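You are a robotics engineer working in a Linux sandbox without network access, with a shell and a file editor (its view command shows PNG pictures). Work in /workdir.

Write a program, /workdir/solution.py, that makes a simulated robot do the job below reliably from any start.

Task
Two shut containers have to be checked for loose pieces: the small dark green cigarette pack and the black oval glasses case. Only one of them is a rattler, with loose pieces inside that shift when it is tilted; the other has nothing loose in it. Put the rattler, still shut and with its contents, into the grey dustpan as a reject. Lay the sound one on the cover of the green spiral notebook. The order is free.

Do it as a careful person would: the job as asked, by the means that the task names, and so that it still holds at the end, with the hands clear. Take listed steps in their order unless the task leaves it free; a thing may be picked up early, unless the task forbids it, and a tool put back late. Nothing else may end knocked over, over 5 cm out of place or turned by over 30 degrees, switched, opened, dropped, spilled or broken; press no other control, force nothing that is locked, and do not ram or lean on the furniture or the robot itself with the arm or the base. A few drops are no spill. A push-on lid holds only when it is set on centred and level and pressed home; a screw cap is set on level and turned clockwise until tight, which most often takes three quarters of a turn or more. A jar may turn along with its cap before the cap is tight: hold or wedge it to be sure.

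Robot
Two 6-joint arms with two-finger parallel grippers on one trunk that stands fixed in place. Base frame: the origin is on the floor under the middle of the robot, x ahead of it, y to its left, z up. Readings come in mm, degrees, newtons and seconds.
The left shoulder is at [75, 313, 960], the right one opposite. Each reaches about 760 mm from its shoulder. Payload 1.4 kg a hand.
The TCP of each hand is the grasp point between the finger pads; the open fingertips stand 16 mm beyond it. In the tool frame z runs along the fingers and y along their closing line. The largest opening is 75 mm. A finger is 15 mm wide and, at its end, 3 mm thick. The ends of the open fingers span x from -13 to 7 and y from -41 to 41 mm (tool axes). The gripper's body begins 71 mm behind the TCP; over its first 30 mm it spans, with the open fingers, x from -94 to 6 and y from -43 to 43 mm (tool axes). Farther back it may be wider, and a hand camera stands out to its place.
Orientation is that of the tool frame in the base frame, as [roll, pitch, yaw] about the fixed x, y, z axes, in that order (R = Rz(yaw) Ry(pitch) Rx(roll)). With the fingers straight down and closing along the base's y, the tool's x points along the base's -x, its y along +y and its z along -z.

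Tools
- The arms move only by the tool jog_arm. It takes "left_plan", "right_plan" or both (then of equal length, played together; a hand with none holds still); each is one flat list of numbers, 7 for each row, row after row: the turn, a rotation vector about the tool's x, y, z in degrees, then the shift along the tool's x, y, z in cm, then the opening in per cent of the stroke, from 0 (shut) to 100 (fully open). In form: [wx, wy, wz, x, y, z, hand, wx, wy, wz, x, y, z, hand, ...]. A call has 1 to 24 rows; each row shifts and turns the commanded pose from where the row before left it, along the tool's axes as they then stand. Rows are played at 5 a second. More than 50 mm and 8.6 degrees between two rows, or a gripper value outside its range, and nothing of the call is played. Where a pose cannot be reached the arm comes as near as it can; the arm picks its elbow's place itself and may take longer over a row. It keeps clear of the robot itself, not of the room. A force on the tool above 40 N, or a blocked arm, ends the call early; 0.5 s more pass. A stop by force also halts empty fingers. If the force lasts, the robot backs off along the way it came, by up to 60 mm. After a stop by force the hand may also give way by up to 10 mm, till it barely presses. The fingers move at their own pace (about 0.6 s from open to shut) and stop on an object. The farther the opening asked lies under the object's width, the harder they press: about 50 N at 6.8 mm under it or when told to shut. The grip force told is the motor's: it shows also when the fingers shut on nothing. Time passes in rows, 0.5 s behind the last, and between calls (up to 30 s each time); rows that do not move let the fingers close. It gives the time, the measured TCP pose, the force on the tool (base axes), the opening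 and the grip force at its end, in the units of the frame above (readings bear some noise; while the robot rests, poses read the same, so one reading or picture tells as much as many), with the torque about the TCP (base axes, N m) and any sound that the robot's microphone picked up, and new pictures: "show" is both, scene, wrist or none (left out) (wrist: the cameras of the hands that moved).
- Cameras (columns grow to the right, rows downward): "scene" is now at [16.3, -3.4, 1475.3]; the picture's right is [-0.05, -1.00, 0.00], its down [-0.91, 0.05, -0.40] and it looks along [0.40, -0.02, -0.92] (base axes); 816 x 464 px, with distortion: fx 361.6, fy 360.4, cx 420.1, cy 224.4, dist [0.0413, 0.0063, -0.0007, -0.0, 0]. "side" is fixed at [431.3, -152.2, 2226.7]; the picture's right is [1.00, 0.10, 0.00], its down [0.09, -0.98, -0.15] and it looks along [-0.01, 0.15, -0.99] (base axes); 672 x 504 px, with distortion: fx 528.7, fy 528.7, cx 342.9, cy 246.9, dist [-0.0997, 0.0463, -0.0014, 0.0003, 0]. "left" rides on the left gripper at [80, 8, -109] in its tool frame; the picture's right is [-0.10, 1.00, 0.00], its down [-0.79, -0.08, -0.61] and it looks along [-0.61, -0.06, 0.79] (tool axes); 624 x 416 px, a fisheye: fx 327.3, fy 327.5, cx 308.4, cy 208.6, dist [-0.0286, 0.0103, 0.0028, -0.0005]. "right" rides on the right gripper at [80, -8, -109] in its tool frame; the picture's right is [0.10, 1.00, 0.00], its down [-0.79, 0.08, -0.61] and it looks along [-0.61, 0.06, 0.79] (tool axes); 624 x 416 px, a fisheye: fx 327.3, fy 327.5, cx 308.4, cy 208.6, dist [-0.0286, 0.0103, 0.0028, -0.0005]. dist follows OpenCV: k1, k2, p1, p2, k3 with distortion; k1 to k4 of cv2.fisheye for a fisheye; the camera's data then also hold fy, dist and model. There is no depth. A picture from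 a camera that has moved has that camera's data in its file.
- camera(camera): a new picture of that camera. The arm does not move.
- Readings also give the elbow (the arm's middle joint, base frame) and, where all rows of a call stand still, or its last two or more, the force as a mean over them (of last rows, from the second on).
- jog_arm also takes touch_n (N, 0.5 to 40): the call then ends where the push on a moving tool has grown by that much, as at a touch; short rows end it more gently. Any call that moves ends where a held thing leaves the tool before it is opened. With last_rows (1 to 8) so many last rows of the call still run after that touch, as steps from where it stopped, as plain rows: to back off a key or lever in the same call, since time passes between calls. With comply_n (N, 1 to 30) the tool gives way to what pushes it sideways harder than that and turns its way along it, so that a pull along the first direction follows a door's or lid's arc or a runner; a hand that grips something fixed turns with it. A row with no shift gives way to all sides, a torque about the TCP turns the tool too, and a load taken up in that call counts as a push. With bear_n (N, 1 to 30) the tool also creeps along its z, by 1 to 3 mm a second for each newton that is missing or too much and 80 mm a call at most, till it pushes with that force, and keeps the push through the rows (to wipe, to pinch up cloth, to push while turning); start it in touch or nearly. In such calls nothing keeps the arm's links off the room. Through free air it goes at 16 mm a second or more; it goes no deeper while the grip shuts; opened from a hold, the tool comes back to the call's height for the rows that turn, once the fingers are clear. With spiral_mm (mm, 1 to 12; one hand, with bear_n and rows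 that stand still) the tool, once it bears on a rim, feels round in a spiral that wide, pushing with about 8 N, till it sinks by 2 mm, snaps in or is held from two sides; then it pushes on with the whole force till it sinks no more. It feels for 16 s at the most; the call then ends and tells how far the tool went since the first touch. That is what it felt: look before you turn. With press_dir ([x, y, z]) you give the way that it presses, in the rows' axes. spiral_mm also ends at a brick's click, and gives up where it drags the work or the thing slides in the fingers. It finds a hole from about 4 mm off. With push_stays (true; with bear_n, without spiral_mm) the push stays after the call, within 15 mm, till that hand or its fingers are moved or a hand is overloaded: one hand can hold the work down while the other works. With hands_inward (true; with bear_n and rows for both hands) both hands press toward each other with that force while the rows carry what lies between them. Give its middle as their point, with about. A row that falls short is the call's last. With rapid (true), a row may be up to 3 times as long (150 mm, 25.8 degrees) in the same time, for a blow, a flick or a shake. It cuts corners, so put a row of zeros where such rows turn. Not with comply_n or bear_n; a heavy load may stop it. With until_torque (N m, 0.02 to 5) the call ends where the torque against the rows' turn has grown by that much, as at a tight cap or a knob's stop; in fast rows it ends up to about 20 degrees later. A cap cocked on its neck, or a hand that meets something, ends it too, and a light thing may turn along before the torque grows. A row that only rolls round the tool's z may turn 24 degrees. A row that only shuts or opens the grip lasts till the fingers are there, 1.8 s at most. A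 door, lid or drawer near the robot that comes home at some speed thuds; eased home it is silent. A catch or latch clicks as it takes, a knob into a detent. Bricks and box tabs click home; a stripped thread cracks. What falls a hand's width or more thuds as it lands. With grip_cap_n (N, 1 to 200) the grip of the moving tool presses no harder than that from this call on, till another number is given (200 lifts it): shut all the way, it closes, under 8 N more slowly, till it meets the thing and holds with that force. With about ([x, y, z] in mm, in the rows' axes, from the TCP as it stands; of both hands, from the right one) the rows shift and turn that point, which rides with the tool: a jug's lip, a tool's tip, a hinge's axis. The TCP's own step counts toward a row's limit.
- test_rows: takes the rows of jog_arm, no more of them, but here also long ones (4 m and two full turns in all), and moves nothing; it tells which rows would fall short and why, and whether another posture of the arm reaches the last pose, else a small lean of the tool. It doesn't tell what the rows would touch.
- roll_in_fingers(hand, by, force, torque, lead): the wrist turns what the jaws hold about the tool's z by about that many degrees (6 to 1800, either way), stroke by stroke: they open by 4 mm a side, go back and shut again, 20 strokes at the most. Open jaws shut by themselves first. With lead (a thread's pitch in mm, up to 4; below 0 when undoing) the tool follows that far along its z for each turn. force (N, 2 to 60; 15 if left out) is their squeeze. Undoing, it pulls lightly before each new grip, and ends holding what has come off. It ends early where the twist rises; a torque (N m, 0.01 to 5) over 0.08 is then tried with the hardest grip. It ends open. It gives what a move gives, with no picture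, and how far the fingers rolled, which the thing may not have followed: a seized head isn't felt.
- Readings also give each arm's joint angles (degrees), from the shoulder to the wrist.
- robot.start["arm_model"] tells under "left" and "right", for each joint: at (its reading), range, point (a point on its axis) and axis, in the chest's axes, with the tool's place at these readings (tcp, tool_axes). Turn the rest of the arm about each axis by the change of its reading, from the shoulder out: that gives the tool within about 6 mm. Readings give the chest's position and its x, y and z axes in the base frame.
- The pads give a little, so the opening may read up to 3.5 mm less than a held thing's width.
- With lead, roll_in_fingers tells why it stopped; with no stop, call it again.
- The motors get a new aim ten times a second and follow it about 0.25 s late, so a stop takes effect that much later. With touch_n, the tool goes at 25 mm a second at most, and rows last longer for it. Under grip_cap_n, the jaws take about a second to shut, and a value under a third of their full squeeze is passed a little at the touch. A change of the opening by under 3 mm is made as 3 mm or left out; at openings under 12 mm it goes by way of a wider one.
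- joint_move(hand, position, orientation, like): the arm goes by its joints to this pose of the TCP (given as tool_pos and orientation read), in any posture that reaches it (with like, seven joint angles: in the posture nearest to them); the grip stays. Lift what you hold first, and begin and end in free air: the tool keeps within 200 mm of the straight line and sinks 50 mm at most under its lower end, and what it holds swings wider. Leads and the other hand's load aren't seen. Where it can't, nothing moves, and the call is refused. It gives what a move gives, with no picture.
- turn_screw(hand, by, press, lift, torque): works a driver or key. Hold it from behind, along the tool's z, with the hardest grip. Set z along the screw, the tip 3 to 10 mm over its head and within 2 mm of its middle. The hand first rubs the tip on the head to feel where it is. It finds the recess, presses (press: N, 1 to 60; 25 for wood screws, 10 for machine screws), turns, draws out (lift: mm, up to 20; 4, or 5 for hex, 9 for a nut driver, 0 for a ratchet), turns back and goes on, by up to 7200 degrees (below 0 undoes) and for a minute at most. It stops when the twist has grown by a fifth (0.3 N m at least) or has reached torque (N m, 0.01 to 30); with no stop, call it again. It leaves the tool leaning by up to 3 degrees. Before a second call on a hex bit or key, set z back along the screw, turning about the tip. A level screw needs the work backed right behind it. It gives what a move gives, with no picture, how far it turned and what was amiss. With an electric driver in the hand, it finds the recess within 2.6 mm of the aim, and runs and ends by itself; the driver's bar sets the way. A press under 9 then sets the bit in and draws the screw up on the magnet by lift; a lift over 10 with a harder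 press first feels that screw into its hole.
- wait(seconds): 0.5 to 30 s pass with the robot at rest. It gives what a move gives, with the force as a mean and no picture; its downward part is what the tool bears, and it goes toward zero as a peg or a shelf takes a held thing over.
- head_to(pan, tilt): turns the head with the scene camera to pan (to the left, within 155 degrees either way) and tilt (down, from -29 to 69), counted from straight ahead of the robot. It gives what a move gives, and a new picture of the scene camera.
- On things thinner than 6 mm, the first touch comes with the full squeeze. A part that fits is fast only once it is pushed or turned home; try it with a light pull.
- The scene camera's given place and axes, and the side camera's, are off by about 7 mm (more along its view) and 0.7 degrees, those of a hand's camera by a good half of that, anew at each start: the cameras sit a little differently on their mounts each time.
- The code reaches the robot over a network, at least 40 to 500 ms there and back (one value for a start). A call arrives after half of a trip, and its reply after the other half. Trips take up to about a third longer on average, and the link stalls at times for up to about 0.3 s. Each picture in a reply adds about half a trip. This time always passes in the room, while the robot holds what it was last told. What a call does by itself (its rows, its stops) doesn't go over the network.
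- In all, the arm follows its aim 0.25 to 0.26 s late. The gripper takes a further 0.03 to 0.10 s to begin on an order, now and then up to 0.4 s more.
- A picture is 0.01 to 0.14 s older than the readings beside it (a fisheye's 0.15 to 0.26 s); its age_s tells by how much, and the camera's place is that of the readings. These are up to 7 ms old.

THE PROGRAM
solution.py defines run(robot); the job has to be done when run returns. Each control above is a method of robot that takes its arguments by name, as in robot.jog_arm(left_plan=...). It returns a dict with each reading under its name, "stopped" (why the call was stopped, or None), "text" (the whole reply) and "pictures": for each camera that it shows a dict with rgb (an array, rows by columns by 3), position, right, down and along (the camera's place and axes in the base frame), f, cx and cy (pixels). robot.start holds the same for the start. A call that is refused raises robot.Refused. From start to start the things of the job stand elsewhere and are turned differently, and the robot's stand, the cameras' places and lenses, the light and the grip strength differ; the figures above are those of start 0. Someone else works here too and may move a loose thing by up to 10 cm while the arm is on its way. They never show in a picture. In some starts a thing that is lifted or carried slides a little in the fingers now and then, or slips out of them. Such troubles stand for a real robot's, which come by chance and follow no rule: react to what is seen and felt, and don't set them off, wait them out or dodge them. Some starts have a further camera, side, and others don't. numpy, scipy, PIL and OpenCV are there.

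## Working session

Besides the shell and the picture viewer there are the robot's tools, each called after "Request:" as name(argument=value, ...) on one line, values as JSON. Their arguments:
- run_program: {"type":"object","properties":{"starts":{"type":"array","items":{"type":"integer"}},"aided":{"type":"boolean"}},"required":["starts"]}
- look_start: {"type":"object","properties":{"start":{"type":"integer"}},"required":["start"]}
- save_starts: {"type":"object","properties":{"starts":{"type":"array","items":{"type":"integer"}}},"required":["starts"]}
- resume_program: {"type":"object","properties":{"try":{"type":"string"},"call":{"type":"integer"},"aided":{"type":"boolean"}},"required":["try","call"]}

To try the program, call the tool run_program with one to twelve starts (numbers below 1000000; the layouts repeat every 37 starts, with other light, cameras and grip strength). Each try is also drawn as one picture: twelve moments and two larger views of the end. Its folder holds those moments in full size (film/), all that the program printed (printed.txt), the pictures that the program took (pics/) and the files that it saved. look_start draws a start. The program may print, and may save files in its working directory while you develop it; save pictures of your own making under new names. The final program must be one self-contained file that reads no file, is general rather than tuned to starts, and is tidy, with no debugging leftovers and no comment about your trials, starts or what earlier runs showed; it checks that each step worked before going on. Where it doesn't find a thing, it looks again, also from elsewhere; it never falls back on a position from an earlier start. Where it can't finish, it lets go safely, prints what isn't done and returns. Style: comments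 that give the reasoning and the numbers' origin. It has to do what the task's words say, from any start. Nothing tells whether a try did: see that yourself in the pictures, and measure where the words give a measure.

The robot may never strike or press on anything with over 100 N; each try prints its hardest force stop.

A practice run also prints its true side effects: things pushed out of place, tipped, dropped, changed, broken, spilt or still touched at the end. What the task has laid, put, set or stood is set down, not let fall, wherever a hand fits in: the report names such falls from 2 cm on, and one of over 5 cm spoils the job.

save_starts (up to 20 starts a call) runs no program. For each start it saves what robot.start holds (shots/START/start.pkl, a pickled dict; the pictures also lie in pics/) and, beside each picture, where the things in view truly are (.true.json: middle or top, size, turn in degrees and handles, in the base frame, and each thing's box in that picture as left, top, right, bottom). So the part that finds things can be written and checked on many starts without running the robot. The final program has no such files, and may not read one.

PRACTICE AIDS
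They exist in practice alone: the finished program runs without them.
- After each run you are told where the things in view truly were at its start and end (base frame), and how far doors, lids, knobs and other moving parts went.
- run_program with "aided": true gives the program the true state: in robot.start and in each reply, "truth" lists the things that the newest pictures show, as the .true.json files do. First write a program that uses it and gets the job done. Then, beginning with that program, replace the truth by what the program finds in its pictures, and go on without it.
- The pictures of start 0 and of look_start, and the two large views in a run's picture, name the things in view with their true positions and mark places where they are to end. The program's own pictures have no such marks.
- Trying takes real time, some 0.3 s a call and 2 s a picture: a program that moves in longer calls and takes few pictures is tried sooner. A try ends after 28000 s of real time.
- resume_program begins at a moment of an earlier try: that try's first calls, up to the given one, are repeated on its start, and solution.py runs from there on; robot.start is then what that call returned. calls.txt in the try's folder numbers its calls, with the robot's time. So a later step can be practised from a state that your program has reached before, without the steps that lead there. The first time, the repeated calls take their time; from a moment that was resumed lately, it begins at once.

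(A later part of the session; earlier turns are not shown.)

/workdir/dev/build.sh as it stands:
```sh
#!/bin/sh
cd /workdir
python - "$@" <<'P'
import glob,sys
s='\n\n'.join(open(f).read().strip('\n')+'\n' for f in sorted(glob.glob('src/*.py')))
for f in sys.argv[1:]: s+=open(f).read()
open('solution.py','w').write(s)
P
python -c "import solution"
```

```bash
cd /workdir && cp solution.py dev/final_v9.py && sh dev/build.sh dev/tail.py && grep -n "def pull_in" -A120 solution.py | head -190
```

```text
1075:def pull_in(arm, thing, things, postures, chance):
1076-    """Draw a container toward the robot with one stroke of the shut fingers."""
1077-    # Look from above where the stroke would begin. The arm rests first, as a picture is older than the readings.
1078-    path = best_stroke(arm, thing, things, np.eye(3), chance) or [
1079-        pose(thing.place + 40 * arm.inward(thing.place), facing(bearing(thing.place - arm.root), rad(60), np.pi / 2))]
1080-    arm.opening = 0
1081-    arm.swing(shifted(path[0], 80 * UP), rest=3, show=True)
1082-    found, tilt, _ = look_at(arm, thing, postures)
1083-    if moved(found, thing, 50, 25):     # more than the errors of head and hand
1084-        raise Trouble(f'the {thing.kind.name} has been moved')
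1085-    arm.learn_offset(found.place - thing.place)
1086-    thing, things = found, [replace(other, place=other.place + found.place - thing.place) for other in things]
1087-    path = best_stroke(arm, thing, things, tilt, chance)
1088-    if path is None:
1089-        raise Trouble(f'there is no room to draw the {thing.kind.name} in')
1090-    # The hand may have to roll over first, which takes its camera underneath.
1091-    arm.swing(shifted(path[0], 80 * UP), shifted(path[0], 38 * UP), rest=2, show=True)
1092-    found = look_at(arm, thing, again=True)[0]
1093-    if moved(found, thing, 15, 12):
1094-        raise Trouble(f'the {thing.kind.name} has been moved')
1095-    path = [shifted(tool, found.place - thing.place) for tool in path]
1096-    # Behind it the fingers come to rest on its far edge; the soft arm then presses with about 5 N.
1097-    arm.move(path[0], pace=10)
1098-    lag = np.clip(path[0][2, 3] - arm.tool[2, 3], -8, 8) + arm.aim[2, 3] - path[0][2, 3]
1099-    for tool in path[1:]:
1100-        arm.line(arm.within_reach(shifted(tool, lag * UP)), pace=10)
1101-    arm.rise(CARRY + 40)
1102-
1103-
1104-def close_in(arm, thing, grip, postures):
1105-    """Bring the open fingers down around a container, looking on the way.
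1106-
1107-    Returns the container as it was last seen, at the height that the fingertips felt.
1108-    """
1109-    kind, tilt, strap = thing.kind, np.eye(3), 0
1110-
1111-    def backed(distance):
1112-        """That pose, drawn back along the fingers. Case and strap together are centred 5 mm off its axis."""
1113-        tool = thing.frame @ shifted(grip, [0, 5 * np.sign(strap), 0])
1114-        # The hand's tilt is made up for, unless that takes the last of the arm's reach.
1115-        tool = max(pose(tool[:3, 3], tilt.T @ tool[:3, :3]), tool,
1116-                   key=lambda tool: min(arm.slack(shifted(tool, 30 * UP)), rad(10)))
1117-        return shifted(tool, -distance * tool[:3, 2])
1118-
1119-    def off(distance):
1120-        """How far the hand is from there: across the thing, and in height."""
1121-        error = arm.tool[:3, 3] - backed(distance)[:3, 3]
1122-        return abs(error @ thing.frame[:3, 1]), error[2]
1123-
1124-    arm.opening = 75
1125-    arm.swing(lookout(backed(0)), show=True)
1126-    found, tilt, strap = look_at(arm, thing, postures)
1127-    if moved(found, thing, 60, 25):     # more than the errors of head and hand
1128-        raise Trouble(f'the {kind.name} has been moved')
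1129-    arm.learn_offset(found.place - thing.place)
1130-    thing = found
1131-    if thing.kind.size != kind.size:        # it is to be tipped over, so the fingers stay near its top
1132-        grip = pose(thing.kind.size[2] * UP, grip[:3, :3])
1133-    if arm.slack(backed(0)) < -rad(3):
1134-        raise Trouble(f'the {kind.name} is harder to reach than it seemed')
1135-    # Someone may move it until the last moment, so look twice more; 28 mm back the tips are just above it.
1136-    for distance in (60, 28):
1137-        arm.move(backed(distance), rest=1, show=True)
1138-        found, tilt, side = look_at(arm, thing, again=True)
1139-        if moved(found, thing, 18, 12):
1140-            raise Trouble(f'the {kind.name} has been moved')
1141-        thing, strap = found, strap + side
1142-    for _ in range(3):          # the less room the fingers have, the better they are centred
1143-        if off(28)[0] > (1.8 if kind is CASE else 4.5):
1144-            arm.move(backed(28))
1145-    # The camera tells heights only within 12 mm. So the tips are sent 7 mm too deep, where the soft arm
1146-    # lays them on the desk with a few newtons, and the push is then taken back.
1147-    lag = np.clip(arm.aim[2, 3] - arm.tool[2, 3], -8, 2)
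1148-    arm.move(shifted(backed(0), -7 * UP), pace=8)
1149-    if off(0)[1] > 13:
1150-        raise Trouble(f'the fingers did not get down beside the {kind.name}')
1151-    arm.rise(arm.tool[2, 3] + lag + 5.5 - arm.aim[2, 3])        # within the friction, so the tips stay down
1152-    return replace(thing, place=thing.place + (off(0)[1] + 2) * UP)
1153-
1154-
1155-def pick_up(arm, thing, grip, postures):
1156-    """Grip a container and lift it. One that has fallen onto its side or end is only laid flat."""
1157-    kind, entry = thing.kind, way_in(thing.kind, grip)
1158-    thing = close_in(arm, thing, entry, postures)
1159-    if thing.kind.size != kind.size:
1160-        # A finger meets it within 30 mm. Its pad sticks, so it has to go up as well to take the thing over its edge.
1161-        across = np.copysign(30, thing.frame[:3, 1] @ (MIDDLE - thing.place)) * thing.frame[:3, 1]
1162-        for up in (7, 15):
1163-            arm.line(arm.within_reach(shifted(arm.aim, across + up * UP)), pace=8)
1164-        arm.rise(CARRY)
1165-        raise Trouble(f'the {kind.name} had to be laid flat first')
1166-    if entry is not grip:
1167-        def left_to_go():
1168-            return grip[:3, 3] - apply(np.linalg.inv(thing.frame), arm.tool[:3, 3])
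1169-
1170-        # The tips rise a little as they go, or they might jam on the desk.
1171-        arm.line(arm.within_reach(shifted(arm.aim, left_to_go()[0] * thing.frame[:3, 0] + 2 * UP)), pace=8)
1172-        if abs(left_to_go()[0]) > 20:
1173-            raise Trouble(f'the fingers did not glide along the {kind.name}')
1174-        if left_to_go()[2] < -1.5:
1175-            arm.rise(left_to_go()[2] - 2)
1176-    arm.opening = 0
1177-    arm.play([arm.aim] * 3, grip_cap_n=kind.squeeze)
1178-    if not kind.widths[0] < arm.read('width') < kind.widths[1]:
1179-        raise Trouble(f'the fingers did not get a square hold on the {kind.name}')
1180-    arm.load, arm.source = thing.kind, thing
1181-    arm.grip, arm.width = np.linalg.inv(thing.frame) @ arm.tool, arm.read('width')
1182-    arm.rise(CARRY + 15, pace=25)
1183-
1184-
1185-def looseness(arm):
1186-    """Find the level load in the last picture and note where it now sits.
1187-
1188-    Returns how far it has sunk or rolled, in mm, or by how much the fingers are too near its end.
1189-    """
1190-    view, tool = arm.view(), arm.tool
1191-    frame = tool @ np.linalg.inv(arm.grip)
1192-    guesses = [Thing(arm.load, apply(frame, step), bearing(frame[:3, 0]))
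1193-               for step in ([0, 0, 0], [0, 0, -8], [10, 0, -3], [-10, 0, -3])]
1194-    sighting = max((refine(view, guess, tool[:3, 3], (12, 8, 5, 3, 3)) for guess in guesses), key=rank)
1195-    if rank(sighting) > 0.45:
```

Request:
run_program(starts=[2235], aided=true)

```text
start 2235: the program ran to its end; ended at 667 s after 245 calls; force stops 0; side effects: none; picture: runs/071_start2235/film.png
truly, at the start (base frame, mm): cigarette pack middle [769.0, 314.0, 753.0], turned 8.0 degrees; dustpan middle [473.0, -268.0, 775.0], turned 90.0 degrees; glasses case middle [366.0, 244.0, 763.0], turned -61.0 degrees; notebook middle [619.0, 125.0, 749.0], turned -101.0 degrees
truly, at the end (base frame, mm): cigarette pack middle [480.0, -224.0, 757.0], turned 79.0 degrees; dustpan middle [473.0, -268.0, 775.0], turned 90.0 degrees; glasses case middle [619.0, 111.0, 776.0], turned 169.0 degrees; notebook middle [620.0, 124.0, 749.0], turned -101.0 degrees
truly, parts that move: cigarette pack lid turns from 0 (shut) to 150 (open) degrees: -0 at the start, -0 to 0.1 on the way, -0 at the end; cover of the yellow paperback book turns from 0 (shut) to 180 (open) degrees: -0 at the start, -0 to -0 on the way, -0 at the end; front half of the yellow paperback book turns from 0 (shut) to 180 (open) degrees: -0 at the start, -0 to -0 on the way, -0 at the end; cover of the blue paperback book turns from 0 (shut) to 180 (open) degrees: -0 at the start, -0 to -0 on the way, -0 at the end; front half of the blue paperback book turns from 0 (shut) to 180 (open) degrees: -0 at the start, -0 to -0 on the way, -0 at the end; cover of the white paperback book turns from 0 (shut) to 180 (open) degrees: -0 at the start, -0 to -0 on the way, -0 at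 the end; front half of the white paperback book turns from 0 (shut) to 180 (open) degrees: -0 at the start, -0 to -0 on the way, -0 at the end; cover of the pale pink paperback book turns from 0 (shut) to 180 (open) degrees: -0 at the start, -0 to -0 on the way, -0 at the end
Looking again: left arm: the glasses case is no longer in the fingers.
Looking again: the fingers did not get a square hold on the glasses case.
Looking again: the glasses case has been moved.
Looking again: the glasses case has been moved.
Looking again: the glasses case has been moved.
Looking again: the glasses case has been moved.
Looking again: there is no room to draw the cigarette pack in.
Looking again: left arm: the glasses case is no longer in the fingers.
Looking again: the cigarette pack has been moved.
Looking again: the cigarette pack has been moved.
Tilted the cigarette pack: nothing was heard or felt.
Looking again: the glasses case has been moved.
Looking again: left arm: the glasses case is no longer in the fingers.
Tilted the glasses case: nothing was heard or felt.
No rattle was heard or felt in either; the cigarette pack is the reject by elimination.
Done: the glasses case lies on the notebook.
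Done: the cigarette pack lies in the dustpan.
```

```bash
cd /workdir && cut -c1-170 runs/071_start2235/trace.txt | head -230
```

```text
== survey
1 l t2.2 n7 at[147 567 1005] err[-0 -1 1] e88 F[-2 -2 -2] w75.2 g0   
2 r t5.4 n11 at[148 -572 1002] err[1 -4 -1] e87 F[1 -4 2] w75.2 g0   
   see pack [757 309 743] 98  q0.98 s1.00 [0.0 0.0] TRUE [769 314 753] 8.0 t0
   see case [362 237 743] 118  q1.00 s1.00 [0.0 0.0] TRUE [366 244 763] -61.0 t1
   see notebook [607 117 743] 169  q1.00 s1.00 [0.0 0.0] TRUE [619 125 749] -101.0 t0
   see dustpan [468 -206 743] 90  q0.92 s1.00 [0.0 0.0] TRUE [473 -268 775] 90.0 t0
== pull_in pack [757 309 743] 98
4 l t14.8 n21 at[779 306 843] err[-0 -1 5] e48 F[-8 -1 1] w0.0 g43 T[769 314 753] y8.0 t0  
   see pack [782 317 713] 97  q0.92 s1.00 [-1.4 -0.9] TRUE [769 314 753] 8.0 t0
6 l t22.3 n25 at[792 345 773] err[2 -2 8] e43 F[-3 -0 2] w0.0 g42 T[769 314 753] y8.0 t0  
   see pack [790 321 715] 97  q0.84 s1.00 [0.3 -4.1] TRUE [769 314 753] 8.0 t0
7 l t24.9 n5 at[790 350 726] err[2 -2 6] e33 F[-7 -1 5] w0.0 g42 T[769 314 753] y8.0 t0  
8 l t26.6 n2 at[791 350 743] err[10 -0 18] e32 F[12 1 -4] w0.0 g42 T[769 314 753] y8.0 t0  
9 l t27.9 n2 at[777 350 746] err[13 -1 20] e33 F[-5 -0 2] w0.0 g43 T[768 314 753] y8.0 t0  
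10 l t30.2 n7 at[744 347 826] err[-6 -2 -20] e51 F[-4 -0 -4] w0.0 g42 T[765 314 753] y10.0 t0  
== survey
11 l t34.0 n14 at[148 567 1000] err[1 -0 -4] e88 F[0 -1 -2] w75.2 g0 T[765 314 753] y10.0 t0  
   see pack [752 310 743] 99  q0.98 s1.00 [0.0 0.0] TRUE [765 314 753] 10.0 t0
   see case [362 237 743] 118  q1.00 s1.00 [0.0 0.0] TRUE [366 244 763] -61.0 t1
   see notebook [607 117 743] 169  q1.00 s1.00 [0.0 0.0] TRUE [619 125 749] -101.0 t0
   see dustpan [468 -206 743] 90  q0.92 s1.00 [0.0 0.0] TRUE [473 -268 775] 90.0 t0
== pull_in pack [777 317 713] 99
13 l t43.4 n21 at[794 326 814] err[1 -3 7] e48 F[-6 -1 1] w0.0 g40 T[765 314 753] y10.0 t0  
   see pack [784 318 715] 99  q0.91 s1.00 [-1.5 -2.4] TRUE [765 314 753] 10.0 t0
15 l t51.2 n27 at[791 346 774] err[1 -2 8] e42 F[-5 -0 2] w0.0 g40 T[765 314 753] y10.0 t0  
   see pack [785 322 715] 98  q0.82 s1.00 [0.3 -3.8] TRUE [765 314 753] 10.0 t0
16 l t53.6 n5 at[790 351 732] err[2 -3 10] e33 F[8 1 -2] w0.0 g41 T[765 315 753] y9.0 t0  
17 l t54.9 n2 at[794 351 765] err[19 -0 44] e40 F[1 -0 1] w0.0 g40 T[765 315 753] y9.0 t0  
18 l t56.4 n2 at[774 350 747] err[15 -1 25] e41 F[12 0 -3] w0.0 g40 T[764 315 753] y10.0 t0  
19 l t58.8 n7 at[751 348 835] err[0 -3 -7] e51 F[9 -0 -3] w0.0 g40 T[762 315 753] y10.0 t0  
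== survey
20 l t62.4 n13 at[145 565 999] err[-2 -3 -5] e89 F[0 0 -1] w74.8 g0 T[762 315 753] y10.0 t0  
   see pack [749 310 743] 100  q0.96 s1.00 [0.0 0.0] TRUE [762 315 753] 10.0 t0
   see case [362 237 743] 119  q1.00 s1.00 [0.0 0.0] TRUE [366 244 763] -61.0 t1
   see notebook [607 117 743] 169  q1.00 s1.00 [0.0 0.0] TRUE [619 125 749] -101.0 t0
   see dustpan [468 -206 743] 90  q0.91 s1.00 [0.0 0.0] TRUE [473 -268 775] 90.0 t0
== pull_in pack [781 317 715] 100
22 l t71.4 n19 at[793 330 814] err[0 -4 7] e48 F[-8 -1 3] w0.0 g39 T[762 315 753] y10.0 t0  
   see pack [778 323 717] 98  q0.80 s1.00 [0.7 -2.5] TRUE [762 315 753] 10.0 t0
   see pack [773 325 716] 98 UPSET21 q0.83 s1.00 [-0.1 0.8] TRUE [762 315 753] 10.0 t0
   see pack [763 315 720] -81 UPSET46 q0.60 s1.00 [-1.1 -1.3] TRUE [762 315 753] 10.0 t0
   see pack [742 281 705] -83 UPSET88 q0.29 s0.97 [1.1 0.6] TRUE [762 315 753] 10.0 t0
23 l t76.1 n13 at[792 338 777] err[1 -2 8] e42 F[-2 -1 2] w0.0 g40 T[762 315 753] y10.0 t0  
   see pack [782 322 716] 98  q0.82 s1.00 [0.4 -3.8] TRUE [762 315 753] 10.0 t0
24 l t78.5 n5 at[791 338 730] err[3 -2 9] e32 F[-9 -2 5] w0.0 g40 T[762 315 753] y10.0 t0  
25 l t79.9 n2 at[794 338 762] err[18 -0 41] e39 F[-6 -1 3] w0.0 g40 T[749 316 753] y4.0 t0  
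26 l t81.3 n2 at[773 336 746] err[15 -1 23] e42 F[-0 -1 0] w0.0 g40 T[741 317 753] y0.0 t0  
27 l t83.6 n7 at[751 334 834] err[-1 -3 -9] e51 F[5 -1 -3] w0.0 g40 T[733 317 753] y-2.0 t0  
== survey
28 l t87.4 n14 at[147 568 999] err[-0 -0 -5] e89 F[1 4 1] w75.2 g0 T[733 317 753] y-2.0 t0  
   see pack [723 313 743] 88  q0.98 s1.00 [0.0 0.0] TRUE [733 317 753] -2.0 t0
   see case [362 237 743] 119  q1.00 s1.00 [0.0 0.0] TRUE [366 244 763] -61.0 t1
   see notebook [607 117 743] 169  q1.00 s1.00 [0.0 0.0] TRUE [619 125 749] -101.0 t0
   see dustpan [468 -206 743] 90  q0.91 s1.00 [0.0 0.0] TRUE [473 -268 775] 90.0 t0
== pull_in pack [752 326 717] 88
30 l t96.1 n19 at[771 332 814] err[-3 -2 2] e52 F[-7 -1 2] w0.0 g40 T[733 317 753] y-2.0 t0  
   see pack [749 321 717] 87  q0.93 s1.00 [-0.8 -2.2] TRUE [733 317 753] -2.0 t0
31 l t99.2 n8 at[772 322 778] err[1 2 8] e48 F[-6 1 2] w0.0 g40 T[733 317 753] y-2.0 t0  
   see pack [753 318 716] 87  q0.94 s0.84 [-1.2 -2.4] TRUE [733 317 753] -2.0 t0
32 l t101.5 n5 at[780 318 743] err[6 2 18] e38 F[-2 0 3] w0.0 g40 T[734 317 753] y-2.0 t0  
33 l t103.5 n5 at[750 318 747] err[21 3 27] e39 F[-0 1 0] w0.0 g40 T[707 311 753] y11.0 t0  
34 l t105.4 n5 at[710 316 752] err[28 3 29] e44 F[-0 0 2] w0.0 g40 T[674 298 753] y31.0 t0  
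35 l t107.9 n7 at[662 315 833] err[-2 2 -10] e51 F[-3 1 -1] w0.0 g40 T[652 294 753] y35.0 t0  
== survey
36 l t111.6 n14 at[147 571 1001] err[-0 4 -2] e88 F[1 4 1] w75.2 g0 T[652 294 753] y35.0 t0  
   see pack [640 287 743] 124  q0.84 s1.00 [0.0 0.0] TRUE [652 294 753] 35.0 t0
   see pack [641 287 743] 126 UPSET21 q0.86 s1.00 [0.0 0.0] TRUE [652 294 753] 35.0 t0
   see pack [630 279 743] 123 UPSET46 q0.75 s1.00 [0.0 0.0] TRUE [652 294 753] 35.0 t0
   see pack [585 279 743] 127 UPSET88 q0.59 s1.00 [0.0 0.0] TRUE [652 294 753] 35.0 t0
   see case [362 237 743] 119  q1.00 s1.00 [0.0 0.0] TRUE [366 244 763] -61.0 t1
   see notebook [607 117 743] 169  q1.00 s1.00 [0.0 0.0] TRUE [619 125 749] -101.0 t0
   see dustpan [468 -206 743] 90  q0.92 s1.00 [0.0 0.0] TRUE [473 -268 775] 90.0 t0
== pull_in pack [666 296 717] 124
38 l t123.0 n22 at[706 289 826] err[1 -2 8] e43 F[-1 0 0] w0.0 g42 T[652 294 753] y35.0 t0  
   see pack [655 302 722] 125  q0.75 s1.00 [1.5 -1.0] TRUE [652 294 753] 35.0 t0
   see pack [656 301 724] 124 UPSET21 q0.74 s1.00 [0.6 -1.7] TRUE [652 294 753] 35.0 t0
   see pack [657 307 697] 125 UPSET46 q0.65 s1.00 [3.5 1.4] TRUE [652 294 753] 35.0 t0
   see pack [672 297 720] 125 UPSET88 q0.25 s1.00 [1.4 -2.1] TRUE [652 294 753] 35.0 t0
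39 l t127.8 n13 at[698 289 787] err[0 -2 6] e48 F[-7 0 1] w0.0 g43 T[652 294 753] y35.0 t0  
   see pack [655 306 735] 125  q0.72 s1.00 [-1.0 -1.7] TRUE [652 294 753] 35.0 t0
40 l t130.0 n4 at[698 296 759] err[1 -2 9] e47 F[-8 1 2] w0.0 g42 T[652 294 753] y35.0 t0  
41 l t132.0 n5 at[664 296 758] err[15 1 11] e64 F[8 -0 -1] w0.0 g42 T[629 292 753] y38.0 t0  
42 l t133.9 n5 at[616 296 759] err[17 0 12] e85 F[5 -0 0] w0.0 g42 T[591 282 753] y42.0 t0  
43 l t136.2 n7 at[597 297 858] err[-2 1 -9] e79 F[1 1 -2] w0.0 g43 T[583 279 753] y42.0 t0  
== survey
44 l t140.0 n14 at[146 566 1000] err[-1 -1 -4] e89 F[2 2 -1] w75.2 g0 T[583 279 753] y42.0 t0  
   see pack [573 275 743] 131  q0.81 s1.00 [0.0 0.0] TRUE [583 279 753] 42.0 t0
   see pack [574 273 743] 128 UPSET21 q0.83 s1.00 [0.0 0.0] TRUE [583 279 753] 42.0 t0
   see pack [563 266 743] 127 UPSET46 q0.76 s1.00 [0.0 0.0] TRUE [583 279 753] 42.0 t0
   see pack [526 265 743] 136 UPSET88 q0.48 s1.00 [0.0 0.0] TRUE [583 279 753] 42.0 t0
   see case [362 237 743] 119  q1.00 s1.00 [0.0 0.0] TRUE [366 244 763] -61.0 t1
   see notebook [607 117 743] 169  q1.00 s1.00 [0.0 0.0] TRUE [619 125 749] -101.0 t0
   see dustpan [468 -206 743] 90  q0.91 s1.00 [0.0 0.0] TRUE [473 -268 775] 90.0 t0
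   plan left lean 28 shift 5 case [622 131 735] 169
== pick_up case [377 252 722] 119
46 l t150.2 n12 at[325 347 830] err[1 -0 -1] e134 F[3 2 0] w75.2 g0 T[366 244 763] y-61.0 t1  
   see case [358 232 742] 116  q0.80 s1.00 [-1.6 -1.3] TRUE [366 244 763] -61.0 t1
   strap 0.14
47 l t152.3 n4 at[322 292 815] err[-1 -1 -1] e139 F[0 1 -1] w75.2 g0 T[366 244 763] y-61.0 t1  
   see case [360 236 733] 117  q0.79 s1.00 [-0.9 -1.1] TRUE [366 244 763] -61.0 t1
   strap 0.84
48 l t154.4 n4 at[333 285 780] err[2 -0 3] e141 F[0 2 2] w75.2 g0 T[366 244 763] y-61.0 t1  
   see case [363 237 733] 116  q0.73 s1.00 [-0.8 -0.9] TRUE [366 244 763] -61.0 t1
   strap 0.90
49 l t156.8 n5 at[337 276 750] err[-1 1 8] e141 F[-4 4 12] w75.2 g0 T[366 242 763] y-57.0 t0  
50 l t157.9 n1 at[336 273 749] err[-2 -1 -3] e141 F[1 1 -4] w75.2 g0 T[365 240 763] y-56.0 t0  
51 l t159.9 n5 at[341 250 754] err[-14 11 -1] e137 F[-6 3 4] w75.2 g0 T[360 227 763] y-60.0 t4  
52 l t161.1 n1 at[341 250 754] err[-14 11 4] e137 F[-6 4 12] w75.2 g0 T[360 227 763] y-60.0 t4  
53 l t162.8 n3 at[338 247 753] err[-17 8 3] e137 F[-4 5 11] w68.0 g23 T[356 223 763] y-58.0 t1  
54 l t164.6 n4 at[350 242 838] err[-5 3 -7] e130 F[-1 0 -4] w68.0 g22 T[368 216 849] y-59.0 t3  
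55 l t167.9 n11 at[514 154 847] err[-3 0 -1] e79 F[-5 2 -2] w67.2 g22 T[536 169 859] y37.0 t14  
   held [20.1 17.8 20.2] 2 TRUE dz 8 t14
56 l t173.5 n22 at[514 152 849] err[-4 -1 1] e79 F[-4 2 -0] w67.2 g23 T[536 168 861] y37.0 t14  
   held [20.1 17.8 20.2] 2 TRUE dz 7 t14
57 l t178.7 n20 at[512 155 848] err[-5 1 -0] e79 F[-6 3 -2] w66.0 g22 T[535 170 862] y37.0 t18  
   held [20.1 17.8 20.2] 6 TRUE dz 5 t18
59 l t185.3 n22 at[509 152 905] err[0 0 0] e75 F[-3 -0 -1] w0.0 g37 T[588 196 776] y133.0 t15  
== recover
== survey
60 l t188.7 n11 at[148 567 1001] err[1 -0 -2] e89 F[1 3 1] w74.8 g0 T[588 196 776] y133.0 t15  
   see pack [575 279 743] 139  q0.64 s1.00 [0.0 0.0] TRUE [583 279 753] 42.0 t0
   see pack [548 275 743] 40 UPSET21 q0.69 s1.00 [0.0 0.0] TRUE [583 279 753] 42.0 t0
   see pack [541 297 743] -49 UPSET46 q0.59 s1.00 [0.0 0.0] TRUE [583 279 753] 42.0 t0
   see pack [527 266 743] -43 UPSET88 q0.55 s1.00 [0.0 0.0] TRUE [583 279 753] 42.0 t0
   see case [591 192 743] 133  q0.94 s1.00 [0.0 0.0] TRUE [588 196 776] 133.0 t15
   see notebook [607 118 743] 168  q0.81 s1.00 [0.0 0.0] TRUE [619 125 749] -101.0 t0
   see dustpan [468 -206 743] 90  q0.92 s1.00 [0.0 0.0] TRUE [473 -268 775] 90.0 t0
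   see pack [579 281 743] 138  q0.66 s1.00 [0.0 0.0] TRUE [583 279 753] 42.0 t0
   see pack [573 278 743] 139  q0.58 s1.00 [0.0 0.0] TRUE [583 279 753] 42.0 t0
   plan left lean 28 shift 5 case [603 113 755] 168
== pick_up case [578 184 755] 133
64 l t205.4 n14 at[561 198 866] err[-3 -1 2] e70 F[-6 1 0] w74.8 g0 T[588 196 776] y133.0 t15  
   see case [580 200 740] 129  q0.78 s0.69 [-0.2 -0.4] TRUE [588 196 776] 133.0 t15
   see case [596 184 753] 130 UPSET61 q0.38 s0.89 [0.1 0.3] TRUE [588 196 776] 133.0 t15
   strap -0.87
65 l t207.9 n5 at[594 192 813] err[-3 -0 3] e58 F[-5 1 0] w74.8 g0 T[588 196 776] y133.0 t15  
   see case [583 203 747] 130  q0.78 s0.74 [-0.8 -0.7] TRUE [588 196 776] 133.0 t15
   strap -0.91
66 l t210.0 n3 at[611 185 792] err[0 2 4] e50 F[-14 2 2] w74.8 g0 T[588 196 776] y133.0 t15  
   see case [581 207 751] 130  q0.73 s0.66 [-0.2 -0.3] TRUE [588 196 776] 133.0 t15
   strap -1.00
67 l t211.6 n1 at[603 186 781] err[-2 2 -9] e54 F[4 0 -2] w74.8 g0 T[588 196 776] y133.0 t15  
68 l t212.7 n1 at[605 186 790] err[-3 1 -13] e52 F[2 0 -2] w74.8 g0 T[588 196 776] y133.0 t15  
69 l t214.6 n4 at[616 177 780] err[0 2 5] e50 F[-13 3 2] w74.8 g0 T[588 196 776] y133.0 t15  
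70 l t215.8 n1 at[614 178 782] err[-2 3 -6] e49 F[-3 1 -2] w74.8 g0 T[588 196 776] y133.0 t15  
71 l t217.7 n5 at[590 203 782] err[-1 -2 -8] e65 F[8 -0 -1] w74.8 g0 T[588 196 776] y133.0 t15  
72 l t219.8 n3 at[590 203 783] err[-2 -2 -7] e65 F[6 -1 0] w60.4 g22 T[589 197 776] y133.0 t15  
!! pick_up the fingers did not get a square hold on the glasses case
== recover
== let_go
73 l t221.2 n2 at[590 203 783] err[-2 -2 -7] e66 F[5 -0 -2] w75.2 g0 T[589 197 776] y133.0 t15  
74 l t222.7 n3 at[590 203 834] err[-2 -1 -11] e60 F[0 -1 -2] w75.2 g0 T[589 197 776] y133.0 t15  
75 l t224.5 n2 at[590 203 836] err[-2 -1 -9] e60 F[6 -1 -1] w65.2 g0 T[589 197 776] y133.0 t15  
76 l t226.0 n3 at[590 203 878] err[-2 -1 -12] e52 F[2 0 -2] w75.2 g0 T[589 197 776] y133.0 t15  
== survey
77 l t229.5 n13 at[147 568 1001] err[0 1 -3] e89 F[1 -0 -1] w75.2 g0 T[589 197 776] y133.0 t15  
   see pack [575 279 743] 141  q0.60 s1.00 [0.0 0.0] TRUE [584 281 753] 43.0 t0
   see pack [548 275 743] 40 UPSET21 q0.65 s1.00 [0.0 0.0] TRUE [584 281 753] 43.0 t0
   see pack [541 297 743] -49 UPSET46 q0.59 s1.00 [0.0 0.0] TRUE [584 281 753] 43.0 t0
   see pack [627 148 743] 159 UPSET88 q0.54 s1.00 [0.0 0.0] TRUE [584 281 753] 43.0 t0
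   see case [593 194 743] 133  q0.95 s1.00 [0.0 0.0] TRUE [589 197 776] 133.0 t15
   see notebook [607 118 743] 168  q0.82 s1.00 [0.0 0.0] TRUE [619 125 749] -101.0 t0
   see dustpan [468 -206 743] 90  q0.92 s1.00 [0.0 0.0] TRUE [473 -268 775] 90.0 t0
   see pack [579 282 743] 140  q0.67 s1.00 [0.0 0.0] TRUE [584 281 753] 43.0 t0
   see pack [572 279 743] 139  q0.63 s1.00 [0.0 0.0] TRUE [584 281 753] 43.0 t0
   plan left lean 28 shift 5 case [606 129 740] 168
== pick_up case [582 201 740] 133
81 l t246.6 n13 at[565 214 853] err[-3 -3 4] e71 F[-8 1 1] w75.2 g0 T[589 197 776] y133.0 t15  
   see case [582 201 741] 130  q0.81 s0.78 [-0.7 -0.7] TRUE [589 197 776] 133.0 t15
   see case [559 237 749] 128 UPSET61 q0.55 s0.63 [0.1 -0.1] TRUE [589 197 776] 133.0 t15
   strap -0.85
82 l t248.9 n4 at[601 195 814] err[2 1 5] e55 F[-11 1 -0] w75.2 g0 T[589 197 776] y133.0 t15  
   see case [607 182 725] 129  q0.68 s0.83 [-0.4 -0.2] TRUE [589 197 776] 133.0 t15
   strap -0.67
!! pick_up the glasses case has been moved
== recover
== let_go
83 l t250.6 n2 at[601 195 814] err[1 1 5] e55 F[-5 1 0] w75.2 g0 T[589 197 776] y133.0 t15  
84 l t252.2 n3 at[598 195 854] err[-2 1 -9] e47 F[-7 2 -4] w75.2 g0 T[589 197 776] y133.0 t15  
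85 l t254.2 n2 at[598 195 855] err[-2 1 -9] e47 F[2 0 -2] w64.0 g0 T[589 197 776] y133.0 t15  
86 l t255.8 n3 at[590 196 898] err[-1 1 -11] e41 F[-2 0 -2] w75.2 g0 T[589 197 776] y133.0 t15  
== survey
87 l t260.4 n18 at[148 567 1001] err[1 -0 -3] e89 F[-1 -2 -1] w75.2 g0 T[589 197 776] y133.0 t15  
   see pack [575 279 743] 140  q0.64 s1.00 [0.0 0.0] TRUE [584 281 753] 43.0 t0
   see pack [549 275 743] 41 UPSET21 q0.69 s1.00 [0.0 0.0] TRUE [584 281 753] 43.0 t0
   see pack [570 272 743] 143 UPSET46 q0.62 s1.00 [0.0 0.0] TRUE [584 281 753] 43.0 t0
   see pack [526 266 743] -42 UPSET88 q0.56 s1.00 [0.0 0.0] TRUE [584 281 753] 43.0 t0
   see case [593 194 743] 132  q0.96 s1.00 [0.0 0.0] TRUE [589 197 776] 133.0 t15
   see notebook [607 118 743] 168  q0.82 s1.00 [0.0 0.0] TRUE [619 125 749] -101.0 t0
   see dustpan [468 -206 743] 90  q0.91 s1.00 [0.0 0.0] TRUE [473 -268 775] 90.0 t0
   see pack [579 282 743] 141  q0.68 s1.00 [0.0 0.0] TRUE [584 281 753] 43.0 t0
   see pack [572 279 743] 139  q0.60 s1.00 [0.0 0.0] TRUE [584 281 753] 43.0 t0
   plan left lean 40 shift 5 case [606 129 741] 168
== pick_up case [582 201 741] 132
91 l t277.7 n13 at[558 229 839] err[1 -1 5] e91 F[-1 0 1] w75.2 g0 T[589 197 776] y133.0 t15  
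   see case [599 188 720] 133  q0.60 s0.89 [1.1 0.9] TRUE [589 197 776] 133.0 t15
   see case [576 214 745] 129 UPSET61 q0.54 s0.84 [-0.6 -0.7] TRUE [589 197 776] 133.0 t15
   strap -0.54
92 l t280.4 n6 at[604 190 783] err[-1 0 4] e79 F[-6 1 2] w75.2 g0 T[589 197 776] y133.0 t15  
   see case [640 173 706] 132  q0.36 s1.00 [0.5 0.6] TRUE [589 197 776] 133.0 t15
   strap -0.51
!! pick_up the glasses case has been moved
== recover
== let_go
93 l t282.2 n2 at[604 190 783] err[-1 0 4] e79 F[-5 0 1] w75.2 g0 T[589 197 776] y133.0 t15  
94 l t283.8 n3 at[604 190 826] err[-1 0 -8] e76 F[-0 -0 -2] w75.2 g0 T[589 197 776] y133.0 t15  
95 l t285.6 n2 at[605 190 828] err[0 1 -5] e75 F[7 -0 -1] w65.2 g0 T[589 197 776] y133.0 t15  
96 l t287.1 n3 at[604 190 869] err[-1 0 -10] e71 F[4 0 -2] w75.2 g0 T[589 197 776] y133.0 t15  
== survey
97 l t290.9 n13 at[148 568 1001] err[2 1 -3] e88 F[2 3 1] w75.2 g0 T[589 197 776] y133.0 t15  
   see pack [575 280 743] 141  q0.65 s1.00 [0.0 0.0] TRUE [584 281 753] 43.0 t0
   see pack [549 274 743] 41 UPSET21 q0.71 s1.00 [0.0 0.0] TRUE [584 281 753] 43.0 t0
   see pack [541 297 743] -49 UPSET46 q0.59 s1.00 [0.0 0.0] TRUE [584 281 753] 43.0 t0
   see pack [526 266 743] -43 UPSET88 q0.52 s1.00 [0.0 0.0] TRUE [584 281 753] 43.0 t0
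   see case [593 194 743] 133  q0.95 s1.00 [0.0 0.0] TRUE [589 197 776] 133.0 t15
   see notebook [607 118 743] 168  q0.82 s1.00 [0.0 0.0] TRUE [619 125 749] -101.0 t0
   see dustpan [468 -206 743] 90  q0.93 s1.00 [0.0 0.0] TRUE [473 -268 775] 90.0 t0
   see pack [579 282 743] 140  q0.69 s1.00 [0.0 0.0] TRUE [584 281 753] 43.0 t0
   see pack [572 279 743] 139  q0.59 s1.00 [0.0 0.0] TRUE [584 281 753] 43.0 t0
   plan left lean 35 shift 5 case [623 115 720] 168
== pick_up case [599 188 720] 133
101 l t308.7 n14 at[574 209 823] err[-3 -1 3] e80 F[-5 -1 1] w75.2 g0 T[589 197 776] y133.0 t15  
   see case [606 187 720] 129  q0.62 s0.87 [0.1 0.1] TRUE [589 197 776] 133.0 t15
   see case [588 191 717] 134 UPSET61 q0.43 s0.84 [-0.3 -0.4] TRUE [589 197 776] 133.0 t15
   strap -0.58
102 l t311.2 n5 at[619 183 790] err[1 -1 6] e61 F[-7 0 1] w75.2 g0 T[590 198 776] y140.0 t15  
   see case [621 173 726] 137  q0.59 s0.89 [0.6 -0.1] TRUE [590 198 776] 140.0 t15
   strap -0.77
!! pick_up the glasses case has been moved
```

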